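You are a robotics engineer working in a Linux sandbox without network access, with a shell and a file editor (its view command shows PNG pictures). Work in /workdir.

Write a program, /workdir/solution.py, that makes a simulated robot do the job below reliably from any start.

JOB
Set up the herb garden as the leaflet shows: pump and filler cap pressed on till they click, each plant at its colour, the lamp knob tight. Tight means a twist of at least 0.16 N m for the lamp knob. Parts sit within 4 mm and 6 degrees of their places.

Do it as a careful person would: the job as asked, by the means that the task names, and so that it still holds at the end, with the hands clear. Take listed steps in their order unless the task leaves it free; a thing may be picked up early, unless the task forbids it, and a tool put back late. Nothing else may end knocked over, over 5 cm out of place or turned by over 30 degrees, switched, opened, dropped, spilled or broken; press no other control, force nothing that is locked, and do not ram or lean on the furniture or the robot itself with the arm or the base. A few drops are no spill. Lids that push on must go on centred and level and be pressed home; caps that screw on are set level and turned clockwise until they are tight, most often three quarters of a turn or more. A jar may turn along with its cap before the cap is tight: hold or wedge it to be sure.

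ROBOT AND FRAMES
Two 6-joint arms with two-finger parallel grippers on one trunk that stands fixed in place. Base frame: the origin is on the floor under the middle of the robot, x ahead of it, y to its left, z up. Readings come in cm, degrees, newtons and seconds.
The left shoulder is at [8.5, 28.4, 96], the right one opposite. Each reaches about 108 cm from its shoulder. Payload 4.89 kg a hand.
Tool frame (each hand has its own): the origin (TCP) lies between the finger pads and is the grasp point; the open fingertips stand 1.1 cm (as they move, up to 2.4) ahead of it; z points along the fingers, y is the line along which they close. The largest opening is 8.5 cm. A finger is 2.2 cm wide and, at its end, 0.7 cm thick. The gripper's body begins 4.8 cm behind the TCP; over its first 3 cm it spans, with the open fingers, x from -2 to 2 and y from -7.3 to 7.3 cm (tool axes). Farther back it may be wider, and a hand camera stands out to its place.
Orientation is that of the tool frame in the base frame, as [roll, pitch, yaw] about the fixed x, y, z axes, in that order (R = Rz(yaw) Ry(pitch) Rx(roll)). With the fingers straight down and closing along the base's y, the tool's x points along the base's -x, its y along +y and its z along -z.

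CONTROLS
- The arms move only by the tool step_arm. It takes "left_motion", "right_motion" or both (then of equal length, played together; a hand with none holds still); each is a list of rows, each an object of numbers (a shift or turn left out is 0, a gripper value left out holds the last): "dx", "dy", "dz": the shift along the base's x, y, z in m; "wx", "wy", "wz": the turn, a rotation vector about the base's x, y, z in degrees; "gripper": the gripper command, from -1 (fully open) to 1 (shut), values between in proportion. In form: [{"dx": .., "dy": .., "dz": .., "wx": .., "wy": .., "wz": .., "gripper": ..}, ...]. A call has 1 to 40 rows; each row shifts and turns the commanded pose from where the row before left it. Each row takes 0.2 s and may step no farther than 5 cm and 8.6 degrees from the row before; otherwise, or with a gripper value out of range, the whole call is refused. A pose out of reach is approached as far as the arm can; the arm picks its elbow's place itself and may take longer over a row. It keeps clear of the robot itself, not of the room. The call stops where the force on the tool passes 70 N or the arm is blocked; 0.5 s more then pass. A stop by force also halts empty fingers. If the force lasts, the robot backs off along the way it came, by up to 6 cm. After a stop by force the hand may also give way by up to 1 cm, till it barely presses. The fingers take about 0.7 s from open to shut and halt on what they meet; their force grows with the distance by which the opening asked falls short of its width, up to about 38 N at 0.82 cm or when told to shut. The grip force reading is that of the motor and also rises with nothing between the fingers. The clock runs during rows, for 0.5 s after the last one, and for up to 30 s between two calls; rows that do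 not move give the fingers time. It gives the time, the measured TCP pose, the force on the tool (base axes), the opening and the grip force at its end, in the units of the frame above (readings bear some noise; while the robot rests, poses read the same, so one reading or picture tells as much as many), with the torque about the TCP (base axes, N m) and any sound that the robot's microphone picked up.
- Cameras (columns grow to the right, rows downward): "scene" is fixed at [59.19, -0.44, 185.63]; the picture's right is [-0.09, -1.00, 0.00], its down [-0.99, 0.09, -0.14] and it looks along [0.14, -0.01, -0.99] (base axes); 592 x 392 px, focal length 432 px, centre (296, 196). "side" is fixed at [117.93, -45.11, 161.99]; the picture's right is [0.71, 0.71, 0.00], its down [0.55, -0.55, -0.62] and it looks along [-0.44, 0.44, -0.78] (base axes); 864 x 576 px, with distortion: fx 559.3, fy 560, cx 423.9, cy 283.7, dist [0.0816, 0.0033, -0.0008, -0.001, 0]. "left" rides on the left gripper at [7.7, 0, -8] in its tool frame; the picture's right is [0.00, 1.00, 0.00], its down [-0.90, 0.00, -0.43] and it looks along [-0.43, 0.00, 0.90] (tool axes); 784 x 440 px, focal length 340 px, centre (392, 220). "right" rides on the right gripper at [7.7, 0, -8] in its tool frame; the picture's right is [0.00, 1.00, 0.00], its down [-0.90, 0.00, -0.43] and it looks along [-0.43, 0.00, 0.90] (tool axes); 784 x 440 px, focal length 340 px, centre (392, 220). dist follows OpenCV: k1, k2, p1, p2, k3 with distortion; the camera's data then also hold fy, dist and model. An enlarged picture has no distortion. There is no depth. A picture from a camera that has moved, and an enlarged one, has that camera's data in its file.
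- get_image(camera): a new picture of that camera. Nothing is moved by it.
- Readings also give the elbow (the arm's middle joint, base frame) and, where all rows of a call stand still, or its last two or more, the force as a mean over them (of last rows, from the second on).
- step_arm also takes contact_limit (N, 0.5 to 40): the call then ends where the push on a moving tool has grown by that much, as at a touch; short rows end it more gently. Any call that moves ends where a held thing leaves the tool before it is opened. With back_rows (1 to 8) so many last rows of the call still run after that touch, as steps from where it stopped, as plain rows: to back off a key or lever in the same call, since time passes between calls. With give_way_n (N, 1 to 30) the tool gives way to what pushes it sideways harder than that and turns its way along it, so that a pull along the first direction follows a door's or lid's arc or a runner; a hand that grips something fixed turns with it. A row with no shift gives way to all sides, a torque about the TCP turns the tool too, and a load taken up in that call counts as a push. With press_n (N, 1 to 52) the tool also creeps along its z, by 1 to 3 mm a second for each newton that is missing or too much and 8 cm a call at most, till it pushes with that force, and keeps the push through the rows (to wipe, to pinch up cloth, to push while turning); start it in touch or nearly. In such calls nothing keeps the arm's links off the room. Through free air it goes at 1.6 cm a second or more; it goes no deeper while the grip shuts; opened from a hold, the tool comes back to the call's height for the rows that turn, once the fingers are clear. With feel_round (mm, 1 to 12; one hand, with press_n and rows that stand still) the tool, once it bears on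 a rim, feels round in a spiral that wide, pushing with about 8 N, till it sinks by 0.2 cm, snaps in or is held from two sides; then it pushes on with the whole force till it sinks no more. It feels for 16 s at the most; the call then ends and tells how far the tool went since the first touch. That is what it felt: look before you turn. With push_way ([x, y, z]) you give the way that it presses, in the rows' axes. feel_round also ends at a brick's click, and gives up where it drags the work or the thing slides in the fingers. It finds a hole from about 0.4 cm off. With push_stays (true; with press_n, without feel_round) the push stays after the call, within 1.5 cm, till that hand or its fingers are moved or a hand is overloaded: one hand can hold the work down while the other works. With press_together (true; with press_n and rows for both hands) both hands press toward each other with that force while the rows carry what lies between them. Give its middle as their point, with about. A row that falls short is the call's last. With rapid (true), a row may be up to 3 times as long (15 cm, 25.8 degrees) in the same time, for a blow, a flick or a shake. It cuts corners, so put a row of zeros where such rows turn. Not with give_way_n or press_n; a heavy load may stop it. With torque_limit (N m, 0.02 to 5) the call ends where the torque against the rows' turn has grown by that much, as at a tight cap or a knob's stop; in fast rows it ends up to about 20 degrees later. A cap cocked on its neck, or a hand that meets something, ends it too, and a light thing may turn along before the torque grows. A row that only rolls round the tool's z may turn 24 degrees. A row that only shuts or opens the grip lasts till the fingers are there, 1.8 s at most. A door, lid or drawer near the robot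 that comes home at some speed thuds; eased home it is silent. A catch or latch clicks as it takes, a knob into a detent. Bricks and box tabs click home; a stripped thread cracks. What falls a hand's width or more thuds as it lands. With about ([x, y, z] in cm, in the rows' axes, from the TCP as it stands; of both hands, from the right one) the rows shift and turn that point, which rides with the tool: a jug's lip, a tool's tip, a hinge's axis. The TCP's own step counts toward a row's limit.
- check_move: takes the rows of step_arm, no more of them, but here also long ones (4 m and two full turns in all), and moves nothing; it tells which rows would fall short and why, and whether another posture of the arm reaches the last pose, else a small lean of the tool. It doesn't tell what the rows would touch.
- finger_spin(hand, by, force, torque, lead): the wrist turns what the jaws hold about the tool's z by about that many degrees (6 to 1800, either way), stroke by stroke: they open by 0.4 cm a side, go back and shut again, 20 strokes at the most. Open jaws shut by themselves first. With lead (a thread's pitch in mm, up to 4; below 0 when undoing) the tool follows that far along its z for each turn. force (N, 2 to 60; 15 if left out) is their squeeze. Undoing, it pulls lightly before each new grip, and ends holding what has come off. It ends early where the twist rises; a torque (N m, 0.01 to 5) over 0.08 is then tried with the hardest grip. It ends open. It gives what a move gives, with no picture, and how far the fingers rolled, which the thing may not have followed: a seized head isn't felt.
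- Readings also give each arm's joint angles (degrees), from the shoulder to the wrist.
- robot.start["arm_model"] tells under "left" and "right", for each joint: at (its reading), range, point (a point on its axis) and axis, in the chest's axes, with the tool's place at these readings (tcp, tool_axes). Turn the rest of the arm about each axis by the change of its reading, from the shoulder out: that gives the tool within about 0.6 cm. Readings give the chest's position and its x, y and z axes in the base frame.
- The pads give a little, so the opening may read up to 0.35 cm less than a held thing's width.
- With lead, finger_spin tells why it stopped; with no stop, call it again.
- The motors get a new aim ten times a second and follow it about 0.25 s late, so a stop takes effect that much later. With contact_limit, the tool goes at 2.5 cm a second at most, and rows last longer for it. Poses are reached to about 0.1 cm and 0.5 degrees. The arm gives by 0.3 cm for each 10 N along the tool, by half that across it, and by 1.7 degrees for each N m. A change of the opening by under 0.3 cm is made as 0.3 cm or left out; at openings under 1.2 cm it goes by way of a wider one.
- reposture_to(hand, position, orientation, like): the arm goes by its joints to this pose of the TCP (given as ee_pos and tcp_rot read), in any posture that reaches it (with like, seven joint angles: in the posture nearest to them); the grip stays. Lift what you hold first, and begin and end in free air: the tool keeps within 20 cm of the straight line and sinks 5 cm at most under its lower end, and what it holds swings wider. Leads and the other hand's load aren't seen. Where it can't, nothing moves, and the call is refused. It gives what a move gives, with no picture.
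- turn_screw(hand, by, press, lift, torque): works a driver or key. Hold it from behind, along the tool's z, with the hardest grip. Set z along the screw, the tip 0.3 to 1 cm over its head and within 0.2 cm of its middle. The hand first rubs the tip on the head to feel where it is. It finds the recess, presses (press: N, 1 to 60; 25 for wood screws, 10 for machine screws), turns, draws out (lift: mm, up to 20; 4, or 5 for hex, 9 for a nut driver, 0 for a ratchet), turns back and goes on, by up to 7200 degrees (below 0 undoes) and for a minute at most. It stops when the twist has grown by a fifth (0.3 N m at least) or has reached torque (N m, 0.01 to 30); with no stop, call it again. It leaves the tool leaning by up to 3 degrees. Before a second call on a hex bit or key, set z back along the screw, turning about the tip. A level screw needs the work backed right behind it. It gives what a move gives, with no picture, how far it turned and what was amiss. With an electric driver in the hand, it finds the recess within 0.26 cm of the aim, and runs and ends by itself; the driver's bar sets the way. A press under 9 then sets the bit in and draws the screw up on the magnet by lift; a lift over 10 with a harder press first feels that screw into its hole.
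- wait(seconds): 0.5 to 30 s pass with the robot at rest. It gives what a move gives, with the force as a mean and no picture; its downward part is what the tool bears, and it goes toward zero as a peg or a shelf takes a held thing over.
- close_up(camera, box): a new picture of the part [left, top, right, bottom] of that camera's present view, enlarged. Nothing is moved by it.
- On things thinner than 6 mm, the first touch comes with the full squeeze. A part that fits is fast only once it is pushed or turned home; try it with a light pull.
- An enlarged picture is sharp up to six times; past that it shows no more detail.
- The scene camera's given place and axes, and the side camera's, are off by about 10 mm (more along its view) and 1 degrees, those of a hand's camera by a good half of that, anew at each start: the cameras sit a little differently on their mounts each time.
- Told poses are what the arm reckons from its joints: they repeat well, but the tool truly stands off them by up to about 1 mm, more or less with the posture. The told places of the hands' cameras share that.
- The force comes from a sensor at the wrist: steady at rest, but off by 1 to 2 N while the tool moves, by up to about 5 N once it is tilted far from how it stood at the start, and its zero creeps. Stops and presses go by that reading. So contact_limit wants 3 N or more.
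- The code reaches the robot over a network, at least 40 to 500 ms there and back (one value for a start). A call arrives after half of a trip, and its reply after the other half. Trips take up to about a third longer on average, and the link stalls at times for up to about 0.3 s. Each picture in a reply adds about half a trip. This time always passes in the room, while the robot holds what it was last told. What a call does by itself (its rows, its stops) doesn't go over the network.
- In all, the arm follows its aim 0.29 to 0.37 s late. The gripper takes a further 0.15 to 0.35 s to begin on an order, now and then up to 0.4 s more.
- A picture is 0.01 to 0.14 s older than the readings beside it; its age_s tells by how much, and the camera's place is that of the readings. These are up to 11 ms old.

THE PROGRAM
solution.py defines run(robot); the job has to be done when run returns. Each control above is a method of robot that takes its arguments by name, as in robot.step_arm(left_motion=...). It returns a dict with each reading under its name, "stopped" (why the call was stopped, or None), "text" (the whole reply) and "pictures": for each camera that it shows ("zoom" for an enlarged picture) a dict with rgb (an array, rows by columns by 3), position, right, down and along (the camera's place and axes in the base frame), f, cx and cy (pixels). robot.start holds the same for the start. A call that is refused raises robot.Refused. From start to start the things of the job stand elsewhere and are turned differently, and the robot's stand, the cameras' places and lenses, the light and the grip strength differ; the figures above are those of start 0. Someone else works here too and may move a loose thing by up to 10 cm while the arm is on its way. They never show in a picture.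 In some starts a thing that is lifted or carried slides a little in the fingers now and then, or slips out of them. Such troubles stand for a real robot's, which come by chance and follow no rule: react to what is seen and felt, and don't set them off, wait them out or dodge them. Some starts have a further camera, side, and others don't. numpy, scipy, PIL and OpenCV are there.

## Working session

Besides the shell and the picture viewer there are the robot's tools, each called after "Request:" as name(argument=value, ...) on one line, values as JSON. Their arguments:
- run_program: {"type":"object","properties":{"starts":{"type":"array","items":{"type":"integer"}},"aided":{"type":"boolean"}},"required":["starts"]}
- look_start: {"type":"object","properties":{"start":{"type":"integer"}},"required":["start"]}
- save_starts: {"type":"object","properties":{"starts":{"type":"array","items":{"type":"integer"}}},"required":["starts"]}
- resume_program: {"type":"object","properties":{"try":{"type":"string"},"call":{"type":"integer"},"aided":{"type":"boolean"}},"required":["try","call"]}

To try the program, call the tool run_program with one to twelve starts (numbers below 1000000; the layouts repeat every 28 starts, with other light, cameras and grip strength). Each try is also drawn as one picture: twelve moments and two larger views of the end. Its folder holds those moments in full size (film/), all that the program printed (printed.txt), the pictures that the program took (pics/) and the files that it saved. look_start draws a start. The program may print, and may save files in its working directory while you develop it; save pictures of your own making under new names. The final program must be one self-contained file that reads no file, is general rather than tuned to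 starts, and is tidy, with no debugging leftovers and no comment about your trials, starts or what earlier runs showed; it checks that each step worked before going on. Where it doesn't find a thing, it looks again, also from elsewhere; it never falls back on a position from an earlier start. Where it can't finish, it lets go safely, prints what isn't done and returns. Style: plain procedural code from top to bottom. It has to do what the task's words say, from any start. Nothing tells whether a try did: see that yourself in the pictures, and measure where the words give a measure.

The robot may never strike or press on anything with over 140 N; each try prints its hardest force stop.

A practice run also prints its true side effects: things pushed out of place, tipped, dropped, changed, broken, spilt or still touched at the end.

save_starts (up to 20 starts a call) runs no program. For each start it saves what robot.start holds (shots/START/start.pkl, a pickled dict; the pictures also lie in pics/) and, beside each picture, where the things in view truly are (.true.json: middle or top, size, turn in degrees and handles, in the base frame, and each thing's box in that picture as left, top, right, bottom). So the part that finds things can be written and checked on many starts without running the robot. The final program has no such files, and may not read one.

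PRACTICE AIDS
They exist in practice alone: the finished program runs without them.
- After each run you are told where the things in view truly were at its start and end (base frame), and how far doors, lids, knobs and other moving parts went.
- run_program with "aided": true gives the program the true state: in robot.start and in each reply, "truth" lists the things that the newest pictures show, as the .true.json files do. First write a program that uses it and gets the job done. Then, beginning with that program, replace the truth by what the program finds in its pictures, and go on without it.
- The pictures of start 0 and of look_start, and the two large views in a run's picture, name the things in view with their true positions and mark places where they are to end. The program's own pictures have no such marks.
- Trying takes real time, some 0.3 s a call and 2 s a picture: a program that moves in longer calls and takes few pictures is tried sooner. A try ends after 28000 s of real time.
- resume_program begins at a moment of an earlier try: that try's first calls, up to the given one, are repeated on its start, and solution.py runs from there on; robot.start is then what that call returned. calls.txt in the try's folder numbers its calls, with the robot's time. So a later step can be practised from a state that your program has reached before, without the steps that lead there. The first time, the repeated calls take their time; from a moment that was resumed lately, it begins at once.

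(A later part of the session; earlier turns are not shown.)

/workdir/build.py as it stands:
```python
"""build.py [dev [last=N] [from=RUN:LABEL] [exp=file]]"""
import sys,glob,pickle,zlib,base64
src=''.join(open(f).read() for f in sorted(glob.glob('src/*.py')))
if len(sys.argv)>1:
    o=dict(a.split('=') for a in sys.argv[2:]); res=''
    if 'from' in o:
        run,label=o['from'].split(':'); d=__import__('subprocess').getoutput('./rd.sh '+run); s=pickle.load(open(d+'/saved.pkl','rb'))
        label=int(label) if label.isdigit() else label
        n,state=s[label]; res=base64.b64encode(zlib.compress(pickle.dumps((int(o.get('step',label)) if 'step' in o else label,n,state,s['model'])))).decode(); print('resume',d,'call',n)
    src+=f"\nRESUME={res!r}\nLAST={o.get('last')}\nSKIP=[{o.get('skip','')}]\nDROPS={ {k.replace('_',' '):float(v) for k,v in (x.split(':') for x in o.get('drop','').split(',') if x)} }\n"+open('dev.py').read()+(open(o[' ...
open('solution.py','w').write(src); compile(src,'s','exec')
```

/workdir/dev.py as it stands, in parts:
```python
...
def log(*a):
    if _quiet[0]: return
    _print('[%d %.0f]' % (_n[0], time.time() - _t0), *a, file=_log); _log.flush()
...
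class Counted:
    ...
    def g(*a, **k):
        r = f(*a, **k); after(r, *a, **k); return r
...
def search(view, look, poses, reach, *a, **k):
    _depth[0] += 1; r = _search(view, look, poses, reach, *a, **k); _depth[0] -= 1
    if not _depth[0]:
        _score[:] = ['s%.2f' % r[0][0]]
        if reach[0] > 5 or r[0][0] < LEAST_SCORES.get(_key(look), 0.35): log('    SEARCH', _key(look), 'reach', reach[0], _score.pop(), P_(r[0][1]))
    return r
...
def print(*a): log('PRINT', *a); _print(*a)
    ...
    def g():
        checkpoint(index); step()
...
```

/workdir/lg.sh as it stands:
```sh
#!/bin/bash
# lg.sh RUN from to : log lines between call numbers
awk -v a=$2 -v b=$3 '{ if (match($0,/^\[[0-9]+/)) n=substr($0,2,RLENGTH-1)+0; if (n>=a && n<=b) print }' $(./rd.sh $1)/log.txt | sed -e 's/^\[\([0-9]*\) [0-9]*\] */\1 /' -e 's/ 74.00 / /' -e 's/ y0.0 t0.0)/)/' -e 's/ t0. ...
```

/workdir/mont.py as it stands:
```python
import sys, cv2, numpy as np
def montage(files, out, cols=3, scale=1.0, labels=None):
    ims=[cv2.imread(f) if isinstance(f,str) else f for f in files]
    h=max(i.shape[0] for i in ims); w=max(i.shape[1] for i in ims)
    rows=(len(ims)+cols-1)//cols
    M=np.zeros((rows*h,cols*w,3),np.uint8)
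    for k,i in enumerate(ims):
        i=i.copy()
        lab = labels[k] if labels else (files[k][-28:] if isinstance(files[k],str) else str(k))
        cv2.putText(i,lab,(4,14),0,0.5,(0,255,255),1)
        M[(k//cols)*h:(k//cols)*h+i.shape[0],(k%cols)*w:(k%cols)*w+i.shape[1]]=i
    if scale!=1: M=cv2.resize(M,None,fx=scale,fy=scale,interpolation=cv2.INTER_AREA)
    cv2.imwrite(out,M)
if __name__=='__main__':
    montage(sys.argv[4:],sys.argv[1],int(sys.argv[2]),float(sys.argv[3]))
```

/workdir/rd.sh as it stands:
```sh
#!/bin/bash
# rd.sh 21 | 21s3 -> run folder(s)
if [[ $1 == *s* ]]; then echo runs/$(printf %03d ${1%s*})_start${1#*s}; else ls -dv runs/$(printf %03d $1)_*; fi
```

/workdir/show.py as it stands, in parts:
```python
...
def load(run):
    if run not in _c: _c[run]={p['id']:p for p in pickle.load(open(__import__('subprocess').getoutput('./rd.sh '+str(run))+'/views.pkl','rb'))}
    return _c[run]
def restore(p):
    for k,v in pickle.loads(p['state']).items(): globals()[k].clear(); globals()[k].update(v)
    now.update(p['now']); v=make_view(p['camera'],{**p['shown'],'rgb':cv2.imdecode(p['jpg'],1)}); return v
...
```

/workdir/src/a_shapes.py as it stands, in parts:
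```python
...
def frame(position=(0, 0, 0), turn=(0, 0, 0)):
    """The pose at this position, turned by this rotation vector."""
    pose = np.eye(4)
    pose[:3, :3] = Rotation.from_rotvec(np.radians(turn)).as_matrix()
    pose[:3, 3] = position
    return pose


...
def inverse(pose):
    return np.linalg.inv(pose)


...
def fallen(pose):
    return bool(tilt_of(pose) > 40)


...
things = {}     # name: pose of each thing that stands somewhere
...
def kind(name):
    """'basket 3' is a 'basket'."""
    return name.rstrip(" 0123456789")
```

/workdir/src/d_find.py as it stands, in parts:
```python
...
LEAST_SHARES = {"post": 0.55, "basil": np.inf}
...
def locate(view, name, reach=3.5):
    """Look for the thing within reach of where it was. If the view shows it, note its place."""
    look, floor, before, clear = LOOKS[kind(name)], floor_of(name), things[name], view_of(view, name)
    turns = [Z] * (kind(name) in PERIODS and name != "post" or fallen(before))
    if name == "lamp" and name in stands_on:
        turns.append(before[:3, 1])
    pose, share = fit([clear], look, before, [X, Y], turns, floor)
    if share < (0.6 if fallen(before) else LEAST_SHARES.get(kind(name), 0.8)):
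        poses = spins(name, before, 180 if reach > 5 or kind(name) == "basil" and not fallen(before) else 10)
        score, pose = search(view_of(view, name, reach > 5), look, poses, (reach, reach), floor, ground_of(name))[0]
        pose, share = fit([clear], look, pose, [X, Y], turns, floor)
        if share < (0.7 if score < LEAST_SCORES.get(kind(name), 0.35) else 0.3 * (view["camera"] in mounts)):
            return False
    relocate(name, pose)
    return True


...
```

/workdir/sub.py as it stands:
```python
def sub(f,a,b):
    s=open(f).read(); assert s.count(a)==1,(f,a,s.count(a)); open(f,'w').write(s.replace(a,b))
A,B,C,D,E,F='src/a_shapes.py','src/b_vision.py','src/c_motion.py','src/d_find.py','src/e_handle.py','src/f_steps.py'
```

Request:
run_program(starts=[11,12,13,28,30,33], aided=true)

```text
start 11: the program ran to its end; ended at 1099 s after 374 calls; force stops 0; side effects: none; picture: runs/033_start11/film.png
truly, at the start (base frame, cm): garden tank middle [87.8, 1.8, 78.1], turned -88.0 degrees; planting deck middle [68.5, 2.2, 75.1], turned -91.0 degrees; grow basket middle [74.3, 40.8, 76.9], turned -113.0 degrees; purple basil seedling middle [96.4, 41.8, 78.8], turned -70.0 degrees; grow basket middle [72.0, 35.1, 76.9], turned -113.0 degrees; purple basil seedling middle [94.9, 28.1, 78.8], turned -20.0 degrees; grow basket middle [69.6, 29.3, 76.9], turned -113.0 degrees; rosemary seedling middle [100.7, 30.2, 79.9], turned 30.0 degrees; grow basket middle [80.1, 38.4, 76.9], turned -113.0 degrees; rosemary seedling middle [92.8, 33.9, 79.9], turned 80.0 degrees; grow basket middle [77.7, 32.7, 76.9], turned -113.0 degrees; seed plug middle [90.6, 39.7, 77.2], turned 130.0 degrees; grow basket middle [75.3, 27.0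, 76.9], turned -113.0 degrees; seed plug middle [98.6, 36.0, 77.2], turned -180.0 degrees; clear dome middle [93.4, -17.8, 75.8], turned -96.0 degrees; clear dome middle [90.7, -24.9, 75.8], turned -112.0 degrees
truly, at the end (base frame, cm): garden tank middle [72.0, 2.5, 78.1], turned -90.0 degrees; planting deck middle [70.2, 2.5, 82.5], turned -90.0 degrees; grow basket middle [66.6, 8.3, 80.5], turned -106.0 degrees; purple basil seedling middle [73.6, 8.3, 82.8], turned 0.0 degrees; grow basket middle [66.5, -3.3, 80.5], turned -136.0 degrees; purple basil seedling middle [66.4, -3.3, 82.8], turned 31.0 degrees; grow basket middle [70.2, -9.0, 80.5], turned -46.0 degrees; rosemary seedling middle [73.6, -3.3, 83.9], turned 40.0 degrees; grow basket middle [70.2, 14.0, 80.5], turned 164.0 degrees; rosemary seedling middle [66.6, 8.4, 83.9], turned 90.0 degrees; grow basket middle [73.7, 8.3, 80.5], turned -135.0 degrees; seed plug middle [70.2, -9.0, 81.2], turned 126.0 degrees; grow basket middle [73.7, -3.3, 80.5], turned -150.0 degrees; seed plug middle [70.2, 14.0, 81.2], turned 174.0 degrees; clear dome middle [70.2, -9.0, 83.8], turned -111.0 degrees; clear dome middle [70.2, 14.0, 83.8], turned -112.0 degrees
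deck: the fingers met something on their way down to the deck
The herb garden is set up.

start 12: the program ran to its end; ended at 1076 s after 365 calls; force stops 0; side effects: none; picture: runs/033_start12/film.png
truly, at the start (base frame, cm): garden tank middle [91.9, 3.5, 78.1], turned -94.0 degrees; planting deck middle [70.5, 6.7, 75.1], turned -93.0 degrees; grow basket middle [70.5, 45.2, 76.9], turned -81.0 degrees; purple basil seedling middle [93.9, 44.0, 78.8], turned -77.0 degrees; grow basket middle [71.5, 39.1, 76.9], turned -81.0 degrees; purple basil seedling middle [90.7, 30.5, 78.8], turned -27.0 degrees; grow basket middle [72.5, 32.9, 76.9], turned -81.0 degrees; rosemary seedling middle [96.7, 31.9, 79.9], turned 23.0 degrees; grow basket middle [76.6, 46.2, 76.9], turned -81.0 degrees; rosemary seedling middle [89.3, 36.5, 79.9], turned 73.0 degrees; grow basket middle [77.6, 40.0, 76.9], turned -81.0 degrees; seed plug middle [87.9, 42.6, 77.2], turned 123.0 degrees; grow basket middle [78.6, 33.9, 76.9], turned -81.0 degrees; seed plug middle [95.3, 37.9, 77.2], turned 173.0 degrees; clear dome middle [97.2, -18.8, 75.8], turned -72.0 degrees; clear dome middle [92.2, -26.2, 75.8], turned -90.0 degrees
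truly, at the end (base frame, cm): garden tank middle [72.9, 2.0, 78.1], turned -91.0 degrees; planting deck middle [71.1, 2.0, 82.5], turned -91.0 degrees; grow basket middle [67.5, 7.7, 80.5], turned -75.0 degrees; purple basil seedling middle [74.6, 7.7, 82.8], turned -166.0 degrees; grow basket middle [67.4, -3.8, 80.5], turned -45.0 degrees; purple basil seedling middle [67.3, -3.9, 82.8], turned 29.0 degrees; grow basket middle [70.9, -9.6, 80.5], turned -135.0 degrees; rosemary seedling middle [74.6, -3.8, 83.9], turned 24.0 degrees; grow basket middle [71.2, 13.5, 80.5], turned -165.0 degrees; rosemary seedling middle [67.5, 7.7, 83.9], turned 89.0 degrees; grow basket middle [74.7, 7.7, 80.5], turned -45.0 degrees; seed plug middle [70.9, -9.6, 81.2], turned 124.0 degrees; grow basket middle [74.6, -3.9, 80.5], turned -31.0 degrees; seed plug middle [71.2, 13.5, 81.2], turned 160.0 degrees; clear dome middle [71.0, -9.5, 83.8], turned -73.0 degrees; clear dome middle [71.2, 13.4, 83.8], turned -45.0 degrees
The herb garden is set up.

start 13: the program ran to its end; ended at 1035 s after 367 calls; force stops 0; side effects: none; picture: runs/033_start13/film.png
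truly, at the start (base frame, cm): garden tank middle [90.9, 3.5, 78.1], turned -90.0 degrees; planting deck middle [68.5, 5.2, 75.1], turned -90.0 degrees; grow basket middle [70.3, 40.5, 76.9], turned -100.0 degrees; purple basil seedling middle [92.6, 40.6, 78.8], turned -79.0 degrees; grow basket middle [69.2, 34.4, 76.9], turned -100.0 degrees; purple basil seedling middle [88.8, 27.3, 78.8], turned -29.0 degrees; grow basket middle [68.1, 28.3, 76.9], turned -100.0 degrees; rosemary seedling middle [94.9, 28.4, 79.9], turned 21.0 degrees; grow basket middle [76.4, 39.4, 76.9], turned -100.0 degrees; rosemary seedling middle [87.7, 33.4, 79.9], turned 71.0 degrees; grow basket middle [75.3, 33.3, 76.9], turned -100.0 degrees; seed plug middle [86.6, 39.5, 77.2], turned 121.0 degrees; grow basket middle [74.2, 27.2, 76.9], turned -100.0 degrees; seed plug middle [93.8, 34.5, 77.2], turned 171.0 degrees; clear dome middle [93.5, -17.0, 75.8], turned -118.0 degrees; clear dome middle [94.3, -28.2, 75.8], turned -72.0 degrees
truly, at the end (base frame, cm): garden tank middle [72.7, 2.3, 78.1], turned -90.0 degrees; planting deck middle [71.0, 2.4, 82.5], turned -90.0 degrees; grow basket middle [67.4, 8.2, 80.5], turned -106.0 degrees; purple basil seedling middle [74.6, 8.2, 82.8], turned -3.0 degrees; grow basket middle [67.4, -3.4, 80.5], turned -135.0 degrees; purple basil seedling middle [67.4, -3.4, 82.8], turned -44.0 degrees; grow basket middle [71.0, -9.2, 80.5], turned -45.0 degrees; rosemary seedling middle [74.6, -3.4, 83.9], turned 40.0 degrees; grow basket middle [71.2, 13.9, 80.5], turned -18.0 degrees; rosemary seedling middle [67.4, 8.2, 83.9], turned 90.0 degrees; grow basket middle [74.7, 8.2, 80.5], turned -135.0 degrees; seed plug middle [71.0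, -9.1, 81.2], turned 125.0 degrees; grow basket middle [74.6, -3.4, 80.5], turned -150.0 degrees; seed plug middle [71.2, 13.9, 81.2], turned 175.0 degrees; clear dome middle [71.0, -9.1, 83.8], turned -119.0 degrees; clear dome middle [71.1, 13.8, 83.8], turned -72.0 degrees
The herb garden is set up.

start 28: the program ran to its end; ended at 1148 s after 373 calls; force stops 0; side effects: none; picture: runs/033_start28/film.png
truly, at the start (base frame, cm): garden tank middle [89.2, 4.0, 78.1], turned -85.0 degrees; planting deck middle [69.6, 4.8, 75.1], turned -88.0 degrees; grow basket middle [71.7, 41.4, 76.9], turned -116.0 degrees; purple basil seedling middle [95.5, 42.8, 78.8], turned -73.0 degrees; grow basket middle [69.0, 35.8, 76.9], turned -116.0 degrees; purple basil seedling middle [93.1, 29.1, 78.8], turned -23.0 degrees; grow basket middle [66.3, 30.2, 76.9], turned -116.0 degrees; rosemary seedling middle [99.1, 30.9, 79.9], turned 27.0 degrees; grow basket middle [77.3, 38.7, 76.9], turned -116.0 degrees; rosemary seedling middle [91.3, 35.1, 79.9], turned 77.0 degrees; grow basket middle [74.6, 33.1, 76.9], turned -116.0 degrees; seed plug middle [89.6, 41.0, 77.2], turned 127.0 degrees; grow basket middle [71.9, 27.5, 76.9], turned -116.0 degrees; seed plug middle [97.3, 36.8, 77.2], turned 177.0 degrees; clear dome middle [90.4, -17.7, 75.8], turned -64.0 degrees; clear dome middle [98.4, -26.5, 75.8], turned -104.0 degrees
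truly, at the end (base frame, cm): garden tank middle [74.3, 0.1, 78.1], turned -90.0 degrees; planting deck middle [72.5, 0.1, 82.5], turned -90.0 degrees; grow basket middle [69.0, 5.9, 80.5], turned -120.0 degrees; purple basil seedling middle [76.0, 5.9, 82.8], turned -28.0 degrees; grow basket middle [69.0, -5.7, 80.5], turned -136.0 degrees; purple basil seedling middle [68.9, -5.7, 82.8], turned -27.0 degrees; grow basket middle [72.6, -11.4, 80.5], turned -45.0 degrees; rosemary seedling middle [76.1, -5.7, 83.9], turned 41.0 degrees; grow basket middle [72.6, 11.6, 80.5], turned -30.0 degrees; rosemary seedling middle [68.9, 5.8, 83.9], turned 90.0 degrees; grow basket middle [76.1, 5.9, 80.5], turned -135.0 degrees; seed plug middle [72.6, -11.5, 81.2], turned 125.0 degrees; grow basket middle [76.2, -5.8, 80.5], turned -149.0 degrees; seed plug middle [72.6, 11.7, 81.2], turned 175.0 degrees; clear dome middle [72.5, -11.5, 83.8], turned -54.0 degrees; clear dome middle [72.5, 11.6, 83.8], turned -104.0 degrees
dome 1: the fingers did not close on the dome 1
The herb garden is set up.

start 30: the program ran to its end; ended at 1069 s after 398 calls; force stops 0; side effects: none; picture: runs/033_start30/film.png
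truly, at the start (base frame, cm): garden tank middle [91.6, 5.2, 78.1], turned -92.0 degrees; planting deck middle [68.8, 3.2, 75.1], turned -88.0 degrees; grow basket middle [70.3, 45.0, 76.9], turned -88.0 degrees; purple basil seedling middle [93.0, 42.9, 78.8], turned -83.0 degrees; grow basket middle [70.5, 38.8, 76.9], turned -88.0 degrees; purple basil seedling middle [88.2, 29.9, 78.8], turned -33.0 degrees; grow basket middle [70.8, 32.6, 76.9], turned -88.0 degrees; rosemary seedling middle [94.4, 30.6, 79.9], turned 17.0 degrees; grow basket middle [76.4, 45.2, 76.9], turned -88.0 degrees; rosemary seedling middle [87.5, 36.1, 79.9], turned 67.0 degrees; grow basket middle [76.7, 39.1, 76.9], turned -88.0 degrees; seed plug middle [86.8, 42.2, 77.2], turned 117.0 degrees; grow basket middle [77.0, 32.9, 76.9], turned -88.0 degrees; seed plug middle [93.7, 36.8, 77.2], turned 167.0 degrees; clear dome middle [93.7, -18.9, 75.8], turned -106.0 degrees; clear dome middle [91.8, -29.5, 75.8], turned -91.0 degrees
truly, at the end (base frame, cm): garden tank middle [73.2, 1.4, 78.1], turned -90.0 degrees; planting deck middle [71.4, 1.4, 82.5], turned -90.0 degrees; grow basket middle [67.8, 7.2, 80.5], turned -89.0 degrees; purple basil seedling middle [75.1, 7.2, 82.8], turned 0.0 degrees; grow basket middle [68.0, -4.4, 80.5], turned -47.0 degrees; purple basil seedling middle [68.1, -4.4, 82.8], turned -38.0 degrees; grow basket middle [71.5, -10.1, 80.5], turned -135.0 degrees; rosemary seedling middle [75.1, -4.4, 83.9], turned 11.0 degrees; grow basket middle [71.4, 12.8, 80.5], turned 172.0 degrees; rosemary seedling middle [67.8, 7.1, 83.9], turned 60.0 degrees; grow basket middle [75.1, 7.1, 80.5], turned -130.0 degrees; seed plug middle [71.5, -10.1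, 81.2], turned 110.0 degrees; grow basket middle [75.1, -4.4, 80.5], turned -30.0 degrees; seed plug middle [71.5, 12.8, 81.2], turned 161.0 degrees; clear dome middle [71.4, 12.9, 83.8], turned -104.0 degrees; clear dome middle [71.5, -10.1, 83.8], turned -91.0 degrees
basket 4: it slipped out of the fingers
lamp: the fingers met something on their way down to the lamp
lamp: the fingers met something on their way down to the lamp
lamp: the fingers met something on their way down to the lamp
lamp: the fingers met something on their way down to the lamp
lamp: the fingers met something on their way down to the lamp
lamp: the fingers met something on their way down to the lamp
lamp: the fingers met something on their way down to the lamp
lamp: the fingers met something on their way down to the lamp
Stopped because the lamp could not be put in its place. Not done: the lamp, the knob.

start 33: the program ran to its end; ended at 1049 s after 365 calls; force stops 0; side effects: none; picture: runs/033_start33/film.png
truly, at the start (base frame, cm): garden tank middle [91.0, 4.0, 78.1], turned -91.0 degrees; planting deck middle [71.0, 3.1, 75.1], turned -85.0 degrees; grow basket middle [70.2, 36.8, 76.9], turned -94.0 degrees; purple basil seedling middle [92.4, 37.0, 78.8], turned -91.0 degrees; grow basket middle [69.7, 30.6, 76.9], turned -94.0 degrees; purple basil seedling middle [85.9, 24.8, 78.8], turned -41.0 degrees; grow basket middle [69.3, 24.4, 76.9], turned -94.0 degrees; rosemary seedling middle [92.1, 24.6, 79.9], turned 9.0 degrees; grow basket middle [76.4, 36.3, 76.9], turned -94.0 degrees; rosemary seedling middle [86.1, 31.0, 79.9], turned 59.0 degrees; grow basket middle [75.9, 30.2, 76.9], turned -94.0 degrees; seed plug middle [86.2, 37.2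, 77.2], turned 109.0 degrees; grow basket middle [75.5, 24.0, 76.9], turned -94.0 degrees; seed plug middle [92.3, 30.8, 77.2], turned 159.0 degrees; clear dome middle [92.9, -17.9, 75.8], turned -105.0 degrees; clear dome middle [92.9, -26.0, 75.8], turned -100.0 degrees
truly, at the end (base frame, cm): garden tank middle [74.5, -1.0, 78.1], turned -91.0 degrees; planting deck middle [72.8, -1.0, 82.5], turned -90.0 degrees; grow basket middle [69.3, 4.8, 80.5], turned -90.0 degrees; purple basil seedling middle [76.4, 4.7, 82.8], turned 178.0 degrees; grow basket middle [69.3, -6.8, 80.5], turned -152.0 degrees; purple basil seedling middle [69.3, -6.8, 82.8], turned -47.0 degrees; grow basket middle [72.8, -12.4, 80.5], turned -46.0 degrees; rosemary seedling middle [76.4, -6.9, 83.9], turned 10.0 degrees; grow basket middle [72.9, 10.5, 80.5], turned 179.0 degrees; rosemary seedling middle [69.3, 4.8, 83.9], turned 60.0 degrees; grow basket middle [76.5, 4.7, 80.5], turned -149.0 degrees; seed plug middle [72.7, -12.4, 81.2], turned 110.0 degrees; grow basket middle [76.4, -6.9, 80.5], turned -150.0 degrees; seed plug middle [72.8, 10.5, 81.2], turned 145.0 degrees; clear dome middle [72.8, -12.4, 83.8], turned -106.0 degrees; clear dome middle [72.9, 10.6, 83.8], turned -102.0 degrees
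The herb garden is set up.
```

```bash
cd /workdir && ./sm.sh 33 | grep -v "PRINT lamp" | cut -c1-230; grep -n "PRINT lamp" runs/033_start30/log.txt | head -2
```

```text
== runs/033_start11
. 
  66 PRINT deck: the fingers met something on their way down to the deck . . . . . . . . . . . . . . . . . . . 
  373 PRINT The herb garden is set up. 
  ===== end call 374 t 1099.1 real 762
== runs/033_start12
. . . . . . . . . basi1@199 h-0.02 q.58 o0.5; . . . . . . . post@318 h0.41 q.77 o0.2; . . 
  364 PRINT The herb garden is set up. 
  ===== end call 365 t 1075.6 real 758
== runs/033_start13
. deck@77 h0.46 q1.00 o0.1; . . . . . . . . . . . . . . . . . . 
  366 PRINT The herb garden is set up. 
  ===== end call 367 t 1034.9 real 748
== runs/033_start28
. deck@77 h0.42 q1.00 o0.1; . . . . . . . . . . . . . 
  278 PRINT dome 1: the fingers did not close on the dome 1 
  281 MOVED dome 1 90.3 -17.7 -> 88.1 -8.3
  . . . . . 
  372 PRINT The herb garden is set up. 
  ===== end call 373 t 1148.0 real 803
== runs/033_start30
. . . . . . 
  150 . 7 l 76.74 39.01 85.77 y-42.8.. w 0.0  stopped in row 7 (left hand): the held thing left the tool; the commanded pose is now the measured one
  
  150 PRINT basket 4: it slipped out of the fingers 
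  159 GUESS 25s 1.83 basket rack 76.7 39.0 77.2 t0 | 1.82 basket rack 76.7 39.0 77.2 t0 | 1 . . . . . . . . . . . post@334 h3.68 q.88 o0.1; 
  397 PRINT Stopped because the lamp..PRINT Stopped because the lamp could not be put in its place. Not done: the lamp, the knob.
  
  ===== end call 398 t 1069.0 real 681
== runs/033_start33
. deck@77 h0.69 q1.00 o0.1; . . . . . . . . . . . . . . . . . . 
  364 PRINT The herb garden is set up. 
  ===== end call 365 t 1049.2 real 744
646:[341 625] PRINT lamp: the fingers met something on their way down to the lamp
657:[349 632] PRINT lamp: the fingers met something on their way down to the lamp
```

```bash
cd /workdir && ./lg.sh 33s30 335 352 150; ./lg.sh 33s11 62 71 150; python3 show.py 33s30 339 347 cols=2 scale=.8
```

```text
335 . 1 r 75.99 1.07 100.62 y0.0 l29.1 F -2.2 -1.7 -0.5 M 0.22 -0.27 0.07 w 4.72  
336 . 8 r 76.87 1.47 99.45 y0.2 l0.4 F 0.1 -0.4 0.0 M 0.06 0.01 -0.02 w 4.72  
337 fit deck  (71.48 1.44 81.40 y0.3) q0.99 d 0.02 0.01 0.00
337 fit post  (80.21 1.53 78.30 y0.3) q0.72 d 0.03 -0.01 0.00
338 . 12 r 75.46 -28.42 84.80 y2.5 l0.1 F -0.4 0.1 -0.1 M -0.01 -0.04 -0.03 w 4.72  
339 fit lamp  (78.56 -28.22 y3.0) q0.92 d -0.03 0.11 0.00
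339 fit lamp  (78.56 -28.22 y3.0) q0.92 d 0.00 -0.00 0.00
340 . 3 r 75.44 -28.43 81.78 y3.3 l0.4 F 0.3 -0.5 -0.3 M 0.08 0.04 -0.02 w 4.72  
341 . 19 r 75.38 -28.39 77.79 y3.1 l0.3 F 0.3 0.4 2.1 M 0.16 -0.01 -0.04 w 4.55 {'contact_limit': 7} STOP 17 (right) as much as was asked; the command
341 PRINT lamp: the fingers met something on their way down to the lamp
342 . 3 r 75.36 -28.37 80.73 y3.0 l0.1 F -0.3 -0.8 -0.6 M 0.12 -0.02 -0.03 w 4.52  
343 . 1 r 75.37 -28.38 80.72 y3.0 l0.1 F 0.1 -1.0 -0.5 M 0.14 0.02 -0.04 w 4.52  
344 . 14 r 76.99 1.52 99.40 y0.5 l0.4 F 0.1 -0.9 0.1 M 0.14 0.00 -0.03 w 4.52  
345 fit deck  (71.49 1.44 81.40 y0.3) q0.99 d 0.01 0.01 0.00
345 fit post  (80.22 1.54 78.30 y0.3) q0.73 d 0.00 -0.00 0.00
346 . 12 r 75.35 -28.38 84.79 y2.6 l0.2 F 0.0 -0.4 0.0 M 0.08 0.02 -0.02 w 4.52  
347 fit lamp  (78.55 -28.25 y3.0) q0.91 d -0.01 -0.03 0.00
347 fit lamp  (78.55 -28.25 y3.0) q0.91 d 0.00 -0.00 0.00
348 . 3 r 75.44 -28.42 81.75 y3.1 l0.2 F -0.3 -0.3 -0.1 M 0.03 -0.03 -0.03 w 4.52  
349 . 19 r 75.41 -28.44 77.85 y3.1 l0.3 F 0.5 -0.8 1.2 M 0.08 0.01 -0.03 w 4.52 {'contact_limit': 7} STOP 17 (right) as much as was asked; the command
349 PRINT lamp: the fingers met something on their way down to the lamp
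350 . 3 r 75.37 -28.42 80.75 y3.1 l0.2 F -0.1 -0.6 -0.4 M 0.09 -0.03 -0.03 w 4.52  
351 . 1 r 75.37 -28.43 80.74 y3.1 l0.2 F 0.0 -0.6 -0.2 M 0.10 -0.01 -0.03 w 4.52  
352 . 14 r 77.08 1.46 99.48 y0.2 l0.3 F -0.2 -0.5 -0.4 M 0.06 -0.03 -0.03 w 4.52  
62 fit tank  (86.03 1.70 y2.1) q0.95 d -0.17 -0.02 0.00
63 . 9 l 68.68 2.08 85.25 y-16.0 l0.3 F 0.0 -0.4 0.0 M 0.07 0.02 0.02 w 4.53  
64 fit deck  (68.46 2.09 y-0.5) q1.00 d -0.22 -0.00 0.00
64 fit deck  (68.46 2.09 y-0.5) q1.00 d 0.00 -0.00 0.00
65 . 3 l 68.45 2.08 82.22 y-15.5 l0.4 F -0.5 -0.7 0.5 M 0.10 -0.06 0.02 w 4.53  
66 . 19 l 68.46 2.03 78.30 y-15.5 l0.2 F -0.8 -0.1 2.2 M 0.10 -0.10 0.01 w 4.53 {'contact_limit': 7} STOP 16 (left) as much as was asked; the commande
66 PRINT deck: the fingers met something on their way down to the deck
67 . 3 l 68.51 2.10 81.28 y-15.5 l0.3 F -0.4 -0.5 -0.3 M 0.08 -0.03 0.00 w 4.53  
68 . 1 l 68.51 2.11 81.27 y-15.5 l0.3 F -0.4 -0.3 -0.1 M 0.05 -0.03 0.00 w 4.53  
69 . 10 l 83.17 1.65 98.60 y0.1 l4.8 F -0.5 -0.6 0.0 M 0.09 -0.05 0.03 w 4.53  
70 TRUTH planting deck [66.7, -0.2, 75.1] -90.0 tilt 0
70 fit tank  (86.05 1.71 y2.1) q0.94 d 0.02 0.01 0.00
71 . 9 l 68.46 2.11 85.15 y-15.5 l0.0 F -0.2 -0.3 0.8 M 0.05 -0.01 0.01 w 4.53  
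```

View /workdir/v/a.png

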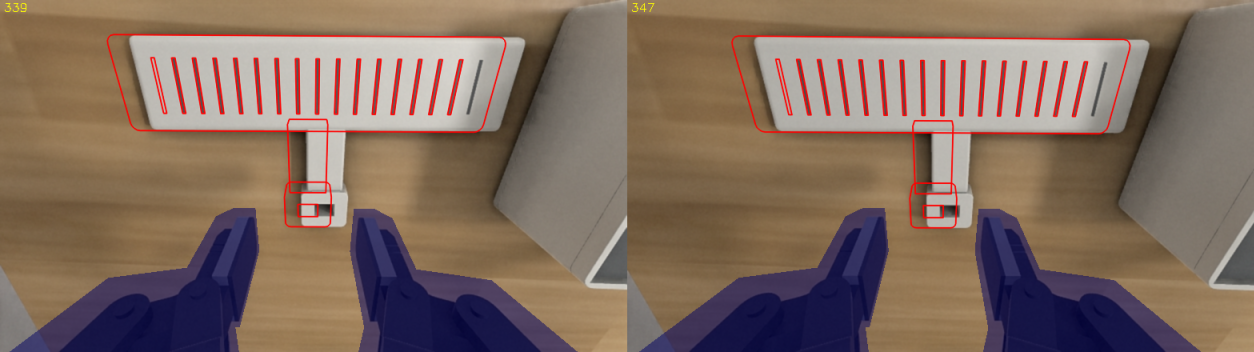

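```bash
cd /workdir && cat > e3.py <<'EOF'
from sub import *
sub(D,'''    if share < (0.6 if fallen(before) else LEAST_SHARES.get(kind(name), 0.8)):
''','''    # The lamp's slots fit about as well one slot aside, so a loose lamp is always searched for by its whole shape.
    loose_lamp = name == "lamp" and name not in stands_on
    if loose_lamp or share < (0.6 if fallen(before) else LEAST_SHARES.get(kind(name), 0.8)):
''')
EOF
python3 e3.py
cat > t16.py <<'EOF'
import sys
exec(open('show.py').read().split("if __name__")[0])
for run in sys.argv[1:]:
    out=[]
    for i,p in load(run).items():
        st=pickle.loads(p['state'])
        d=[x for x in p['drawn'] if x[0]=='lamp']
        if d and 'lamp' in st['things'] and 'lamp' not in st['stands_on'] and p['camera']!='scene':
            v=restore(p); g=things['lamp']; res=[]
            for dy in (-1.2,0,1.2):
                things['lamp']=g@frame((0,dy,0)); ok=locate(v,'lamp'); res.append((inverse(d[-1][1])@things['lamp'])[1,3] if ok else 9)
            if np.abs(res).max()>.1: out.append('%d:%s'%(i,np.round(res,1)))
            else: out.append('.')
    print(run,' '.join(out))
EOF
python3 t16.py 33s30 33s11 33s12 33s13 33s28 33s33 32s1 32s3 32s4 32s9
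```

```text
33s30 38:[1.2 1.2 1.2] 40:[1.2 1.2 1.2] 86:[1.2 1.2 1.2] 339:[1.2 1.2 1.2] 347:[1.2 1.2 1.2] 355:[1.2 1.2 1.2] 363:[1.2 1.2 1.2] 371:[1.2 1.2 1.2] 379:[1.2 1.2 1.2] 387:[1.2 1.2 1.2] 395:[1.2 1.2 1.2]
33s11 . . .
33s12 . .
33s13 . .
33s28 . .
33s33 . .
32s1 . . .
32s3 . .
32s4 . . .
32s9 . .
```

```bash
cd /workdir && for d in runs/023* runs/032* runs/033*; do echo -n "$(basename $d) "; awk '/===== 8 call/{f=1} f&&/fit post/{n++; for(i=1;i<=NF;i++) if($i~/^q[01]/) printf "%s ",$i; if(n==2) exit}' $d/log.txt; echo; done | paste -sd' ' | fold -w 200
echo; echo "lowest accepted shares/scores per kind"; python3 - <<'EOF'
import re,glob,collections
q=collections.defaultdict(list); s=collections.defaultdict(list)
for f in glob.glob('/workdir/runs/03[23]*/log.txt'):
    for l in open(f):
        m=re.search(r'fit (\D+?) (s(-?[\d.]+))? \(.* q([\d.]+)',l)
        if m:
            q[m.group(1)].append(float(m.group(4)))
            if m.group(3): s[m.group(1)].append(float(m.group(3)))
import numpy as np
for k in q: print(k,len(q[k]),np.round(np.percentile(q[k],[0,5,50]),2),'score',len(s[k]),np.round(np.percentile(s[k],[0,10,50]),2) if s[k] else '')
EOF
grep -h SEARCH runs/03[23]*/log.txt | awk '$0~/reach 35/{k=$4; if($5!="reach")k=k$5; for(i=1;i<=NF;i++) if($i~/^s[0-9-]/) v=substr($i,2); if(!(k in m)||v<m[k]) m[k]=v} END{for(k in m) printf "%s %s; ",k,m[k]}'
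```

```text
023_start0 q0.91 q0.30  023_start10 q0.90 q0.43  023_start6 q0.83 q0.34  023_start7 q0.85 q0.48  023_start8 q0.92 q0.44  023_start9  032_start1 q0.84 q0.19  032_start3 q0.87 q0.23  032_start4 q0.86 q0
.46  032_start9 q0.80 q0.37  033_start11 q0.84 q0.27  033_start12 q0.85 q0.25  033_start13 q0.86 q0.43  033_start28 q0.83 q0.40  033_start30 q0.81 q0.43  033_start33 q0.80 q0.23 

lowest accepted shares/scores per kind
deck 534 [0.   0.54 0.99] score 18 [0.46 0.57 0.72]
basket rack 147 [0.12 0.56 0.98] score 18 [0.41 0.69 0.91]
plant rack 171 [0.14 0.73 0.97] score 13 [0.8  0.81 0.86]
basil 171 [0.32 0.42 0.69] score 60 [0.51 0.56 0.72]
rosemary 136 [0.39 0.5  0.84] score 25 [0.48 0.77 0.84]
seed plug 139 [0.34 0.53 0.69] score 48 [0.62 0.67 0.76]
block 77 [0.   0.28 1.  ] score 8 [0.84 0.84 0.86]
lamp 86 [0.07 0.42 0.99] score 8 [0.68 0.69 0.72]
cap 96 [0.   0.   0.96] score 8 [0.75 0.75 0.79]
pump 88 [0.   0.22 0.84] score 18 [0.38 0.53 0.75]
knob 148 [0.   0.09 0.96] score 10 [0.82 0.86 0.88]
dome 282 [0.   0.   0.73] score 110 [0.76 0.96 0.98]
tank 74 [0.19 0.27 0.88] score 15 [0.31 0.33 0.54]
basket 209 [0.   0.   0.96] score 2 [0.45 0.48 0.61]
post 73 [0.19 0.26 0.82] score 0 
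cap 0.53; block 0.72; plantrack 0.70; tank 0.50; pump 0.60; leaflet 0.70; fullrack 0.58; deck 0.54; knob 0.79; dome 0.94; lamp 0.57; 
```

```bash
cd /workdir && python3 lint.py; python3 build.py dev
```

```text
unused top ['run']
disc unused set() undefined {'x', 'y'} shadows set()
slab unused set() undefined {'x', 'corner', 'y'} shadows set()
```

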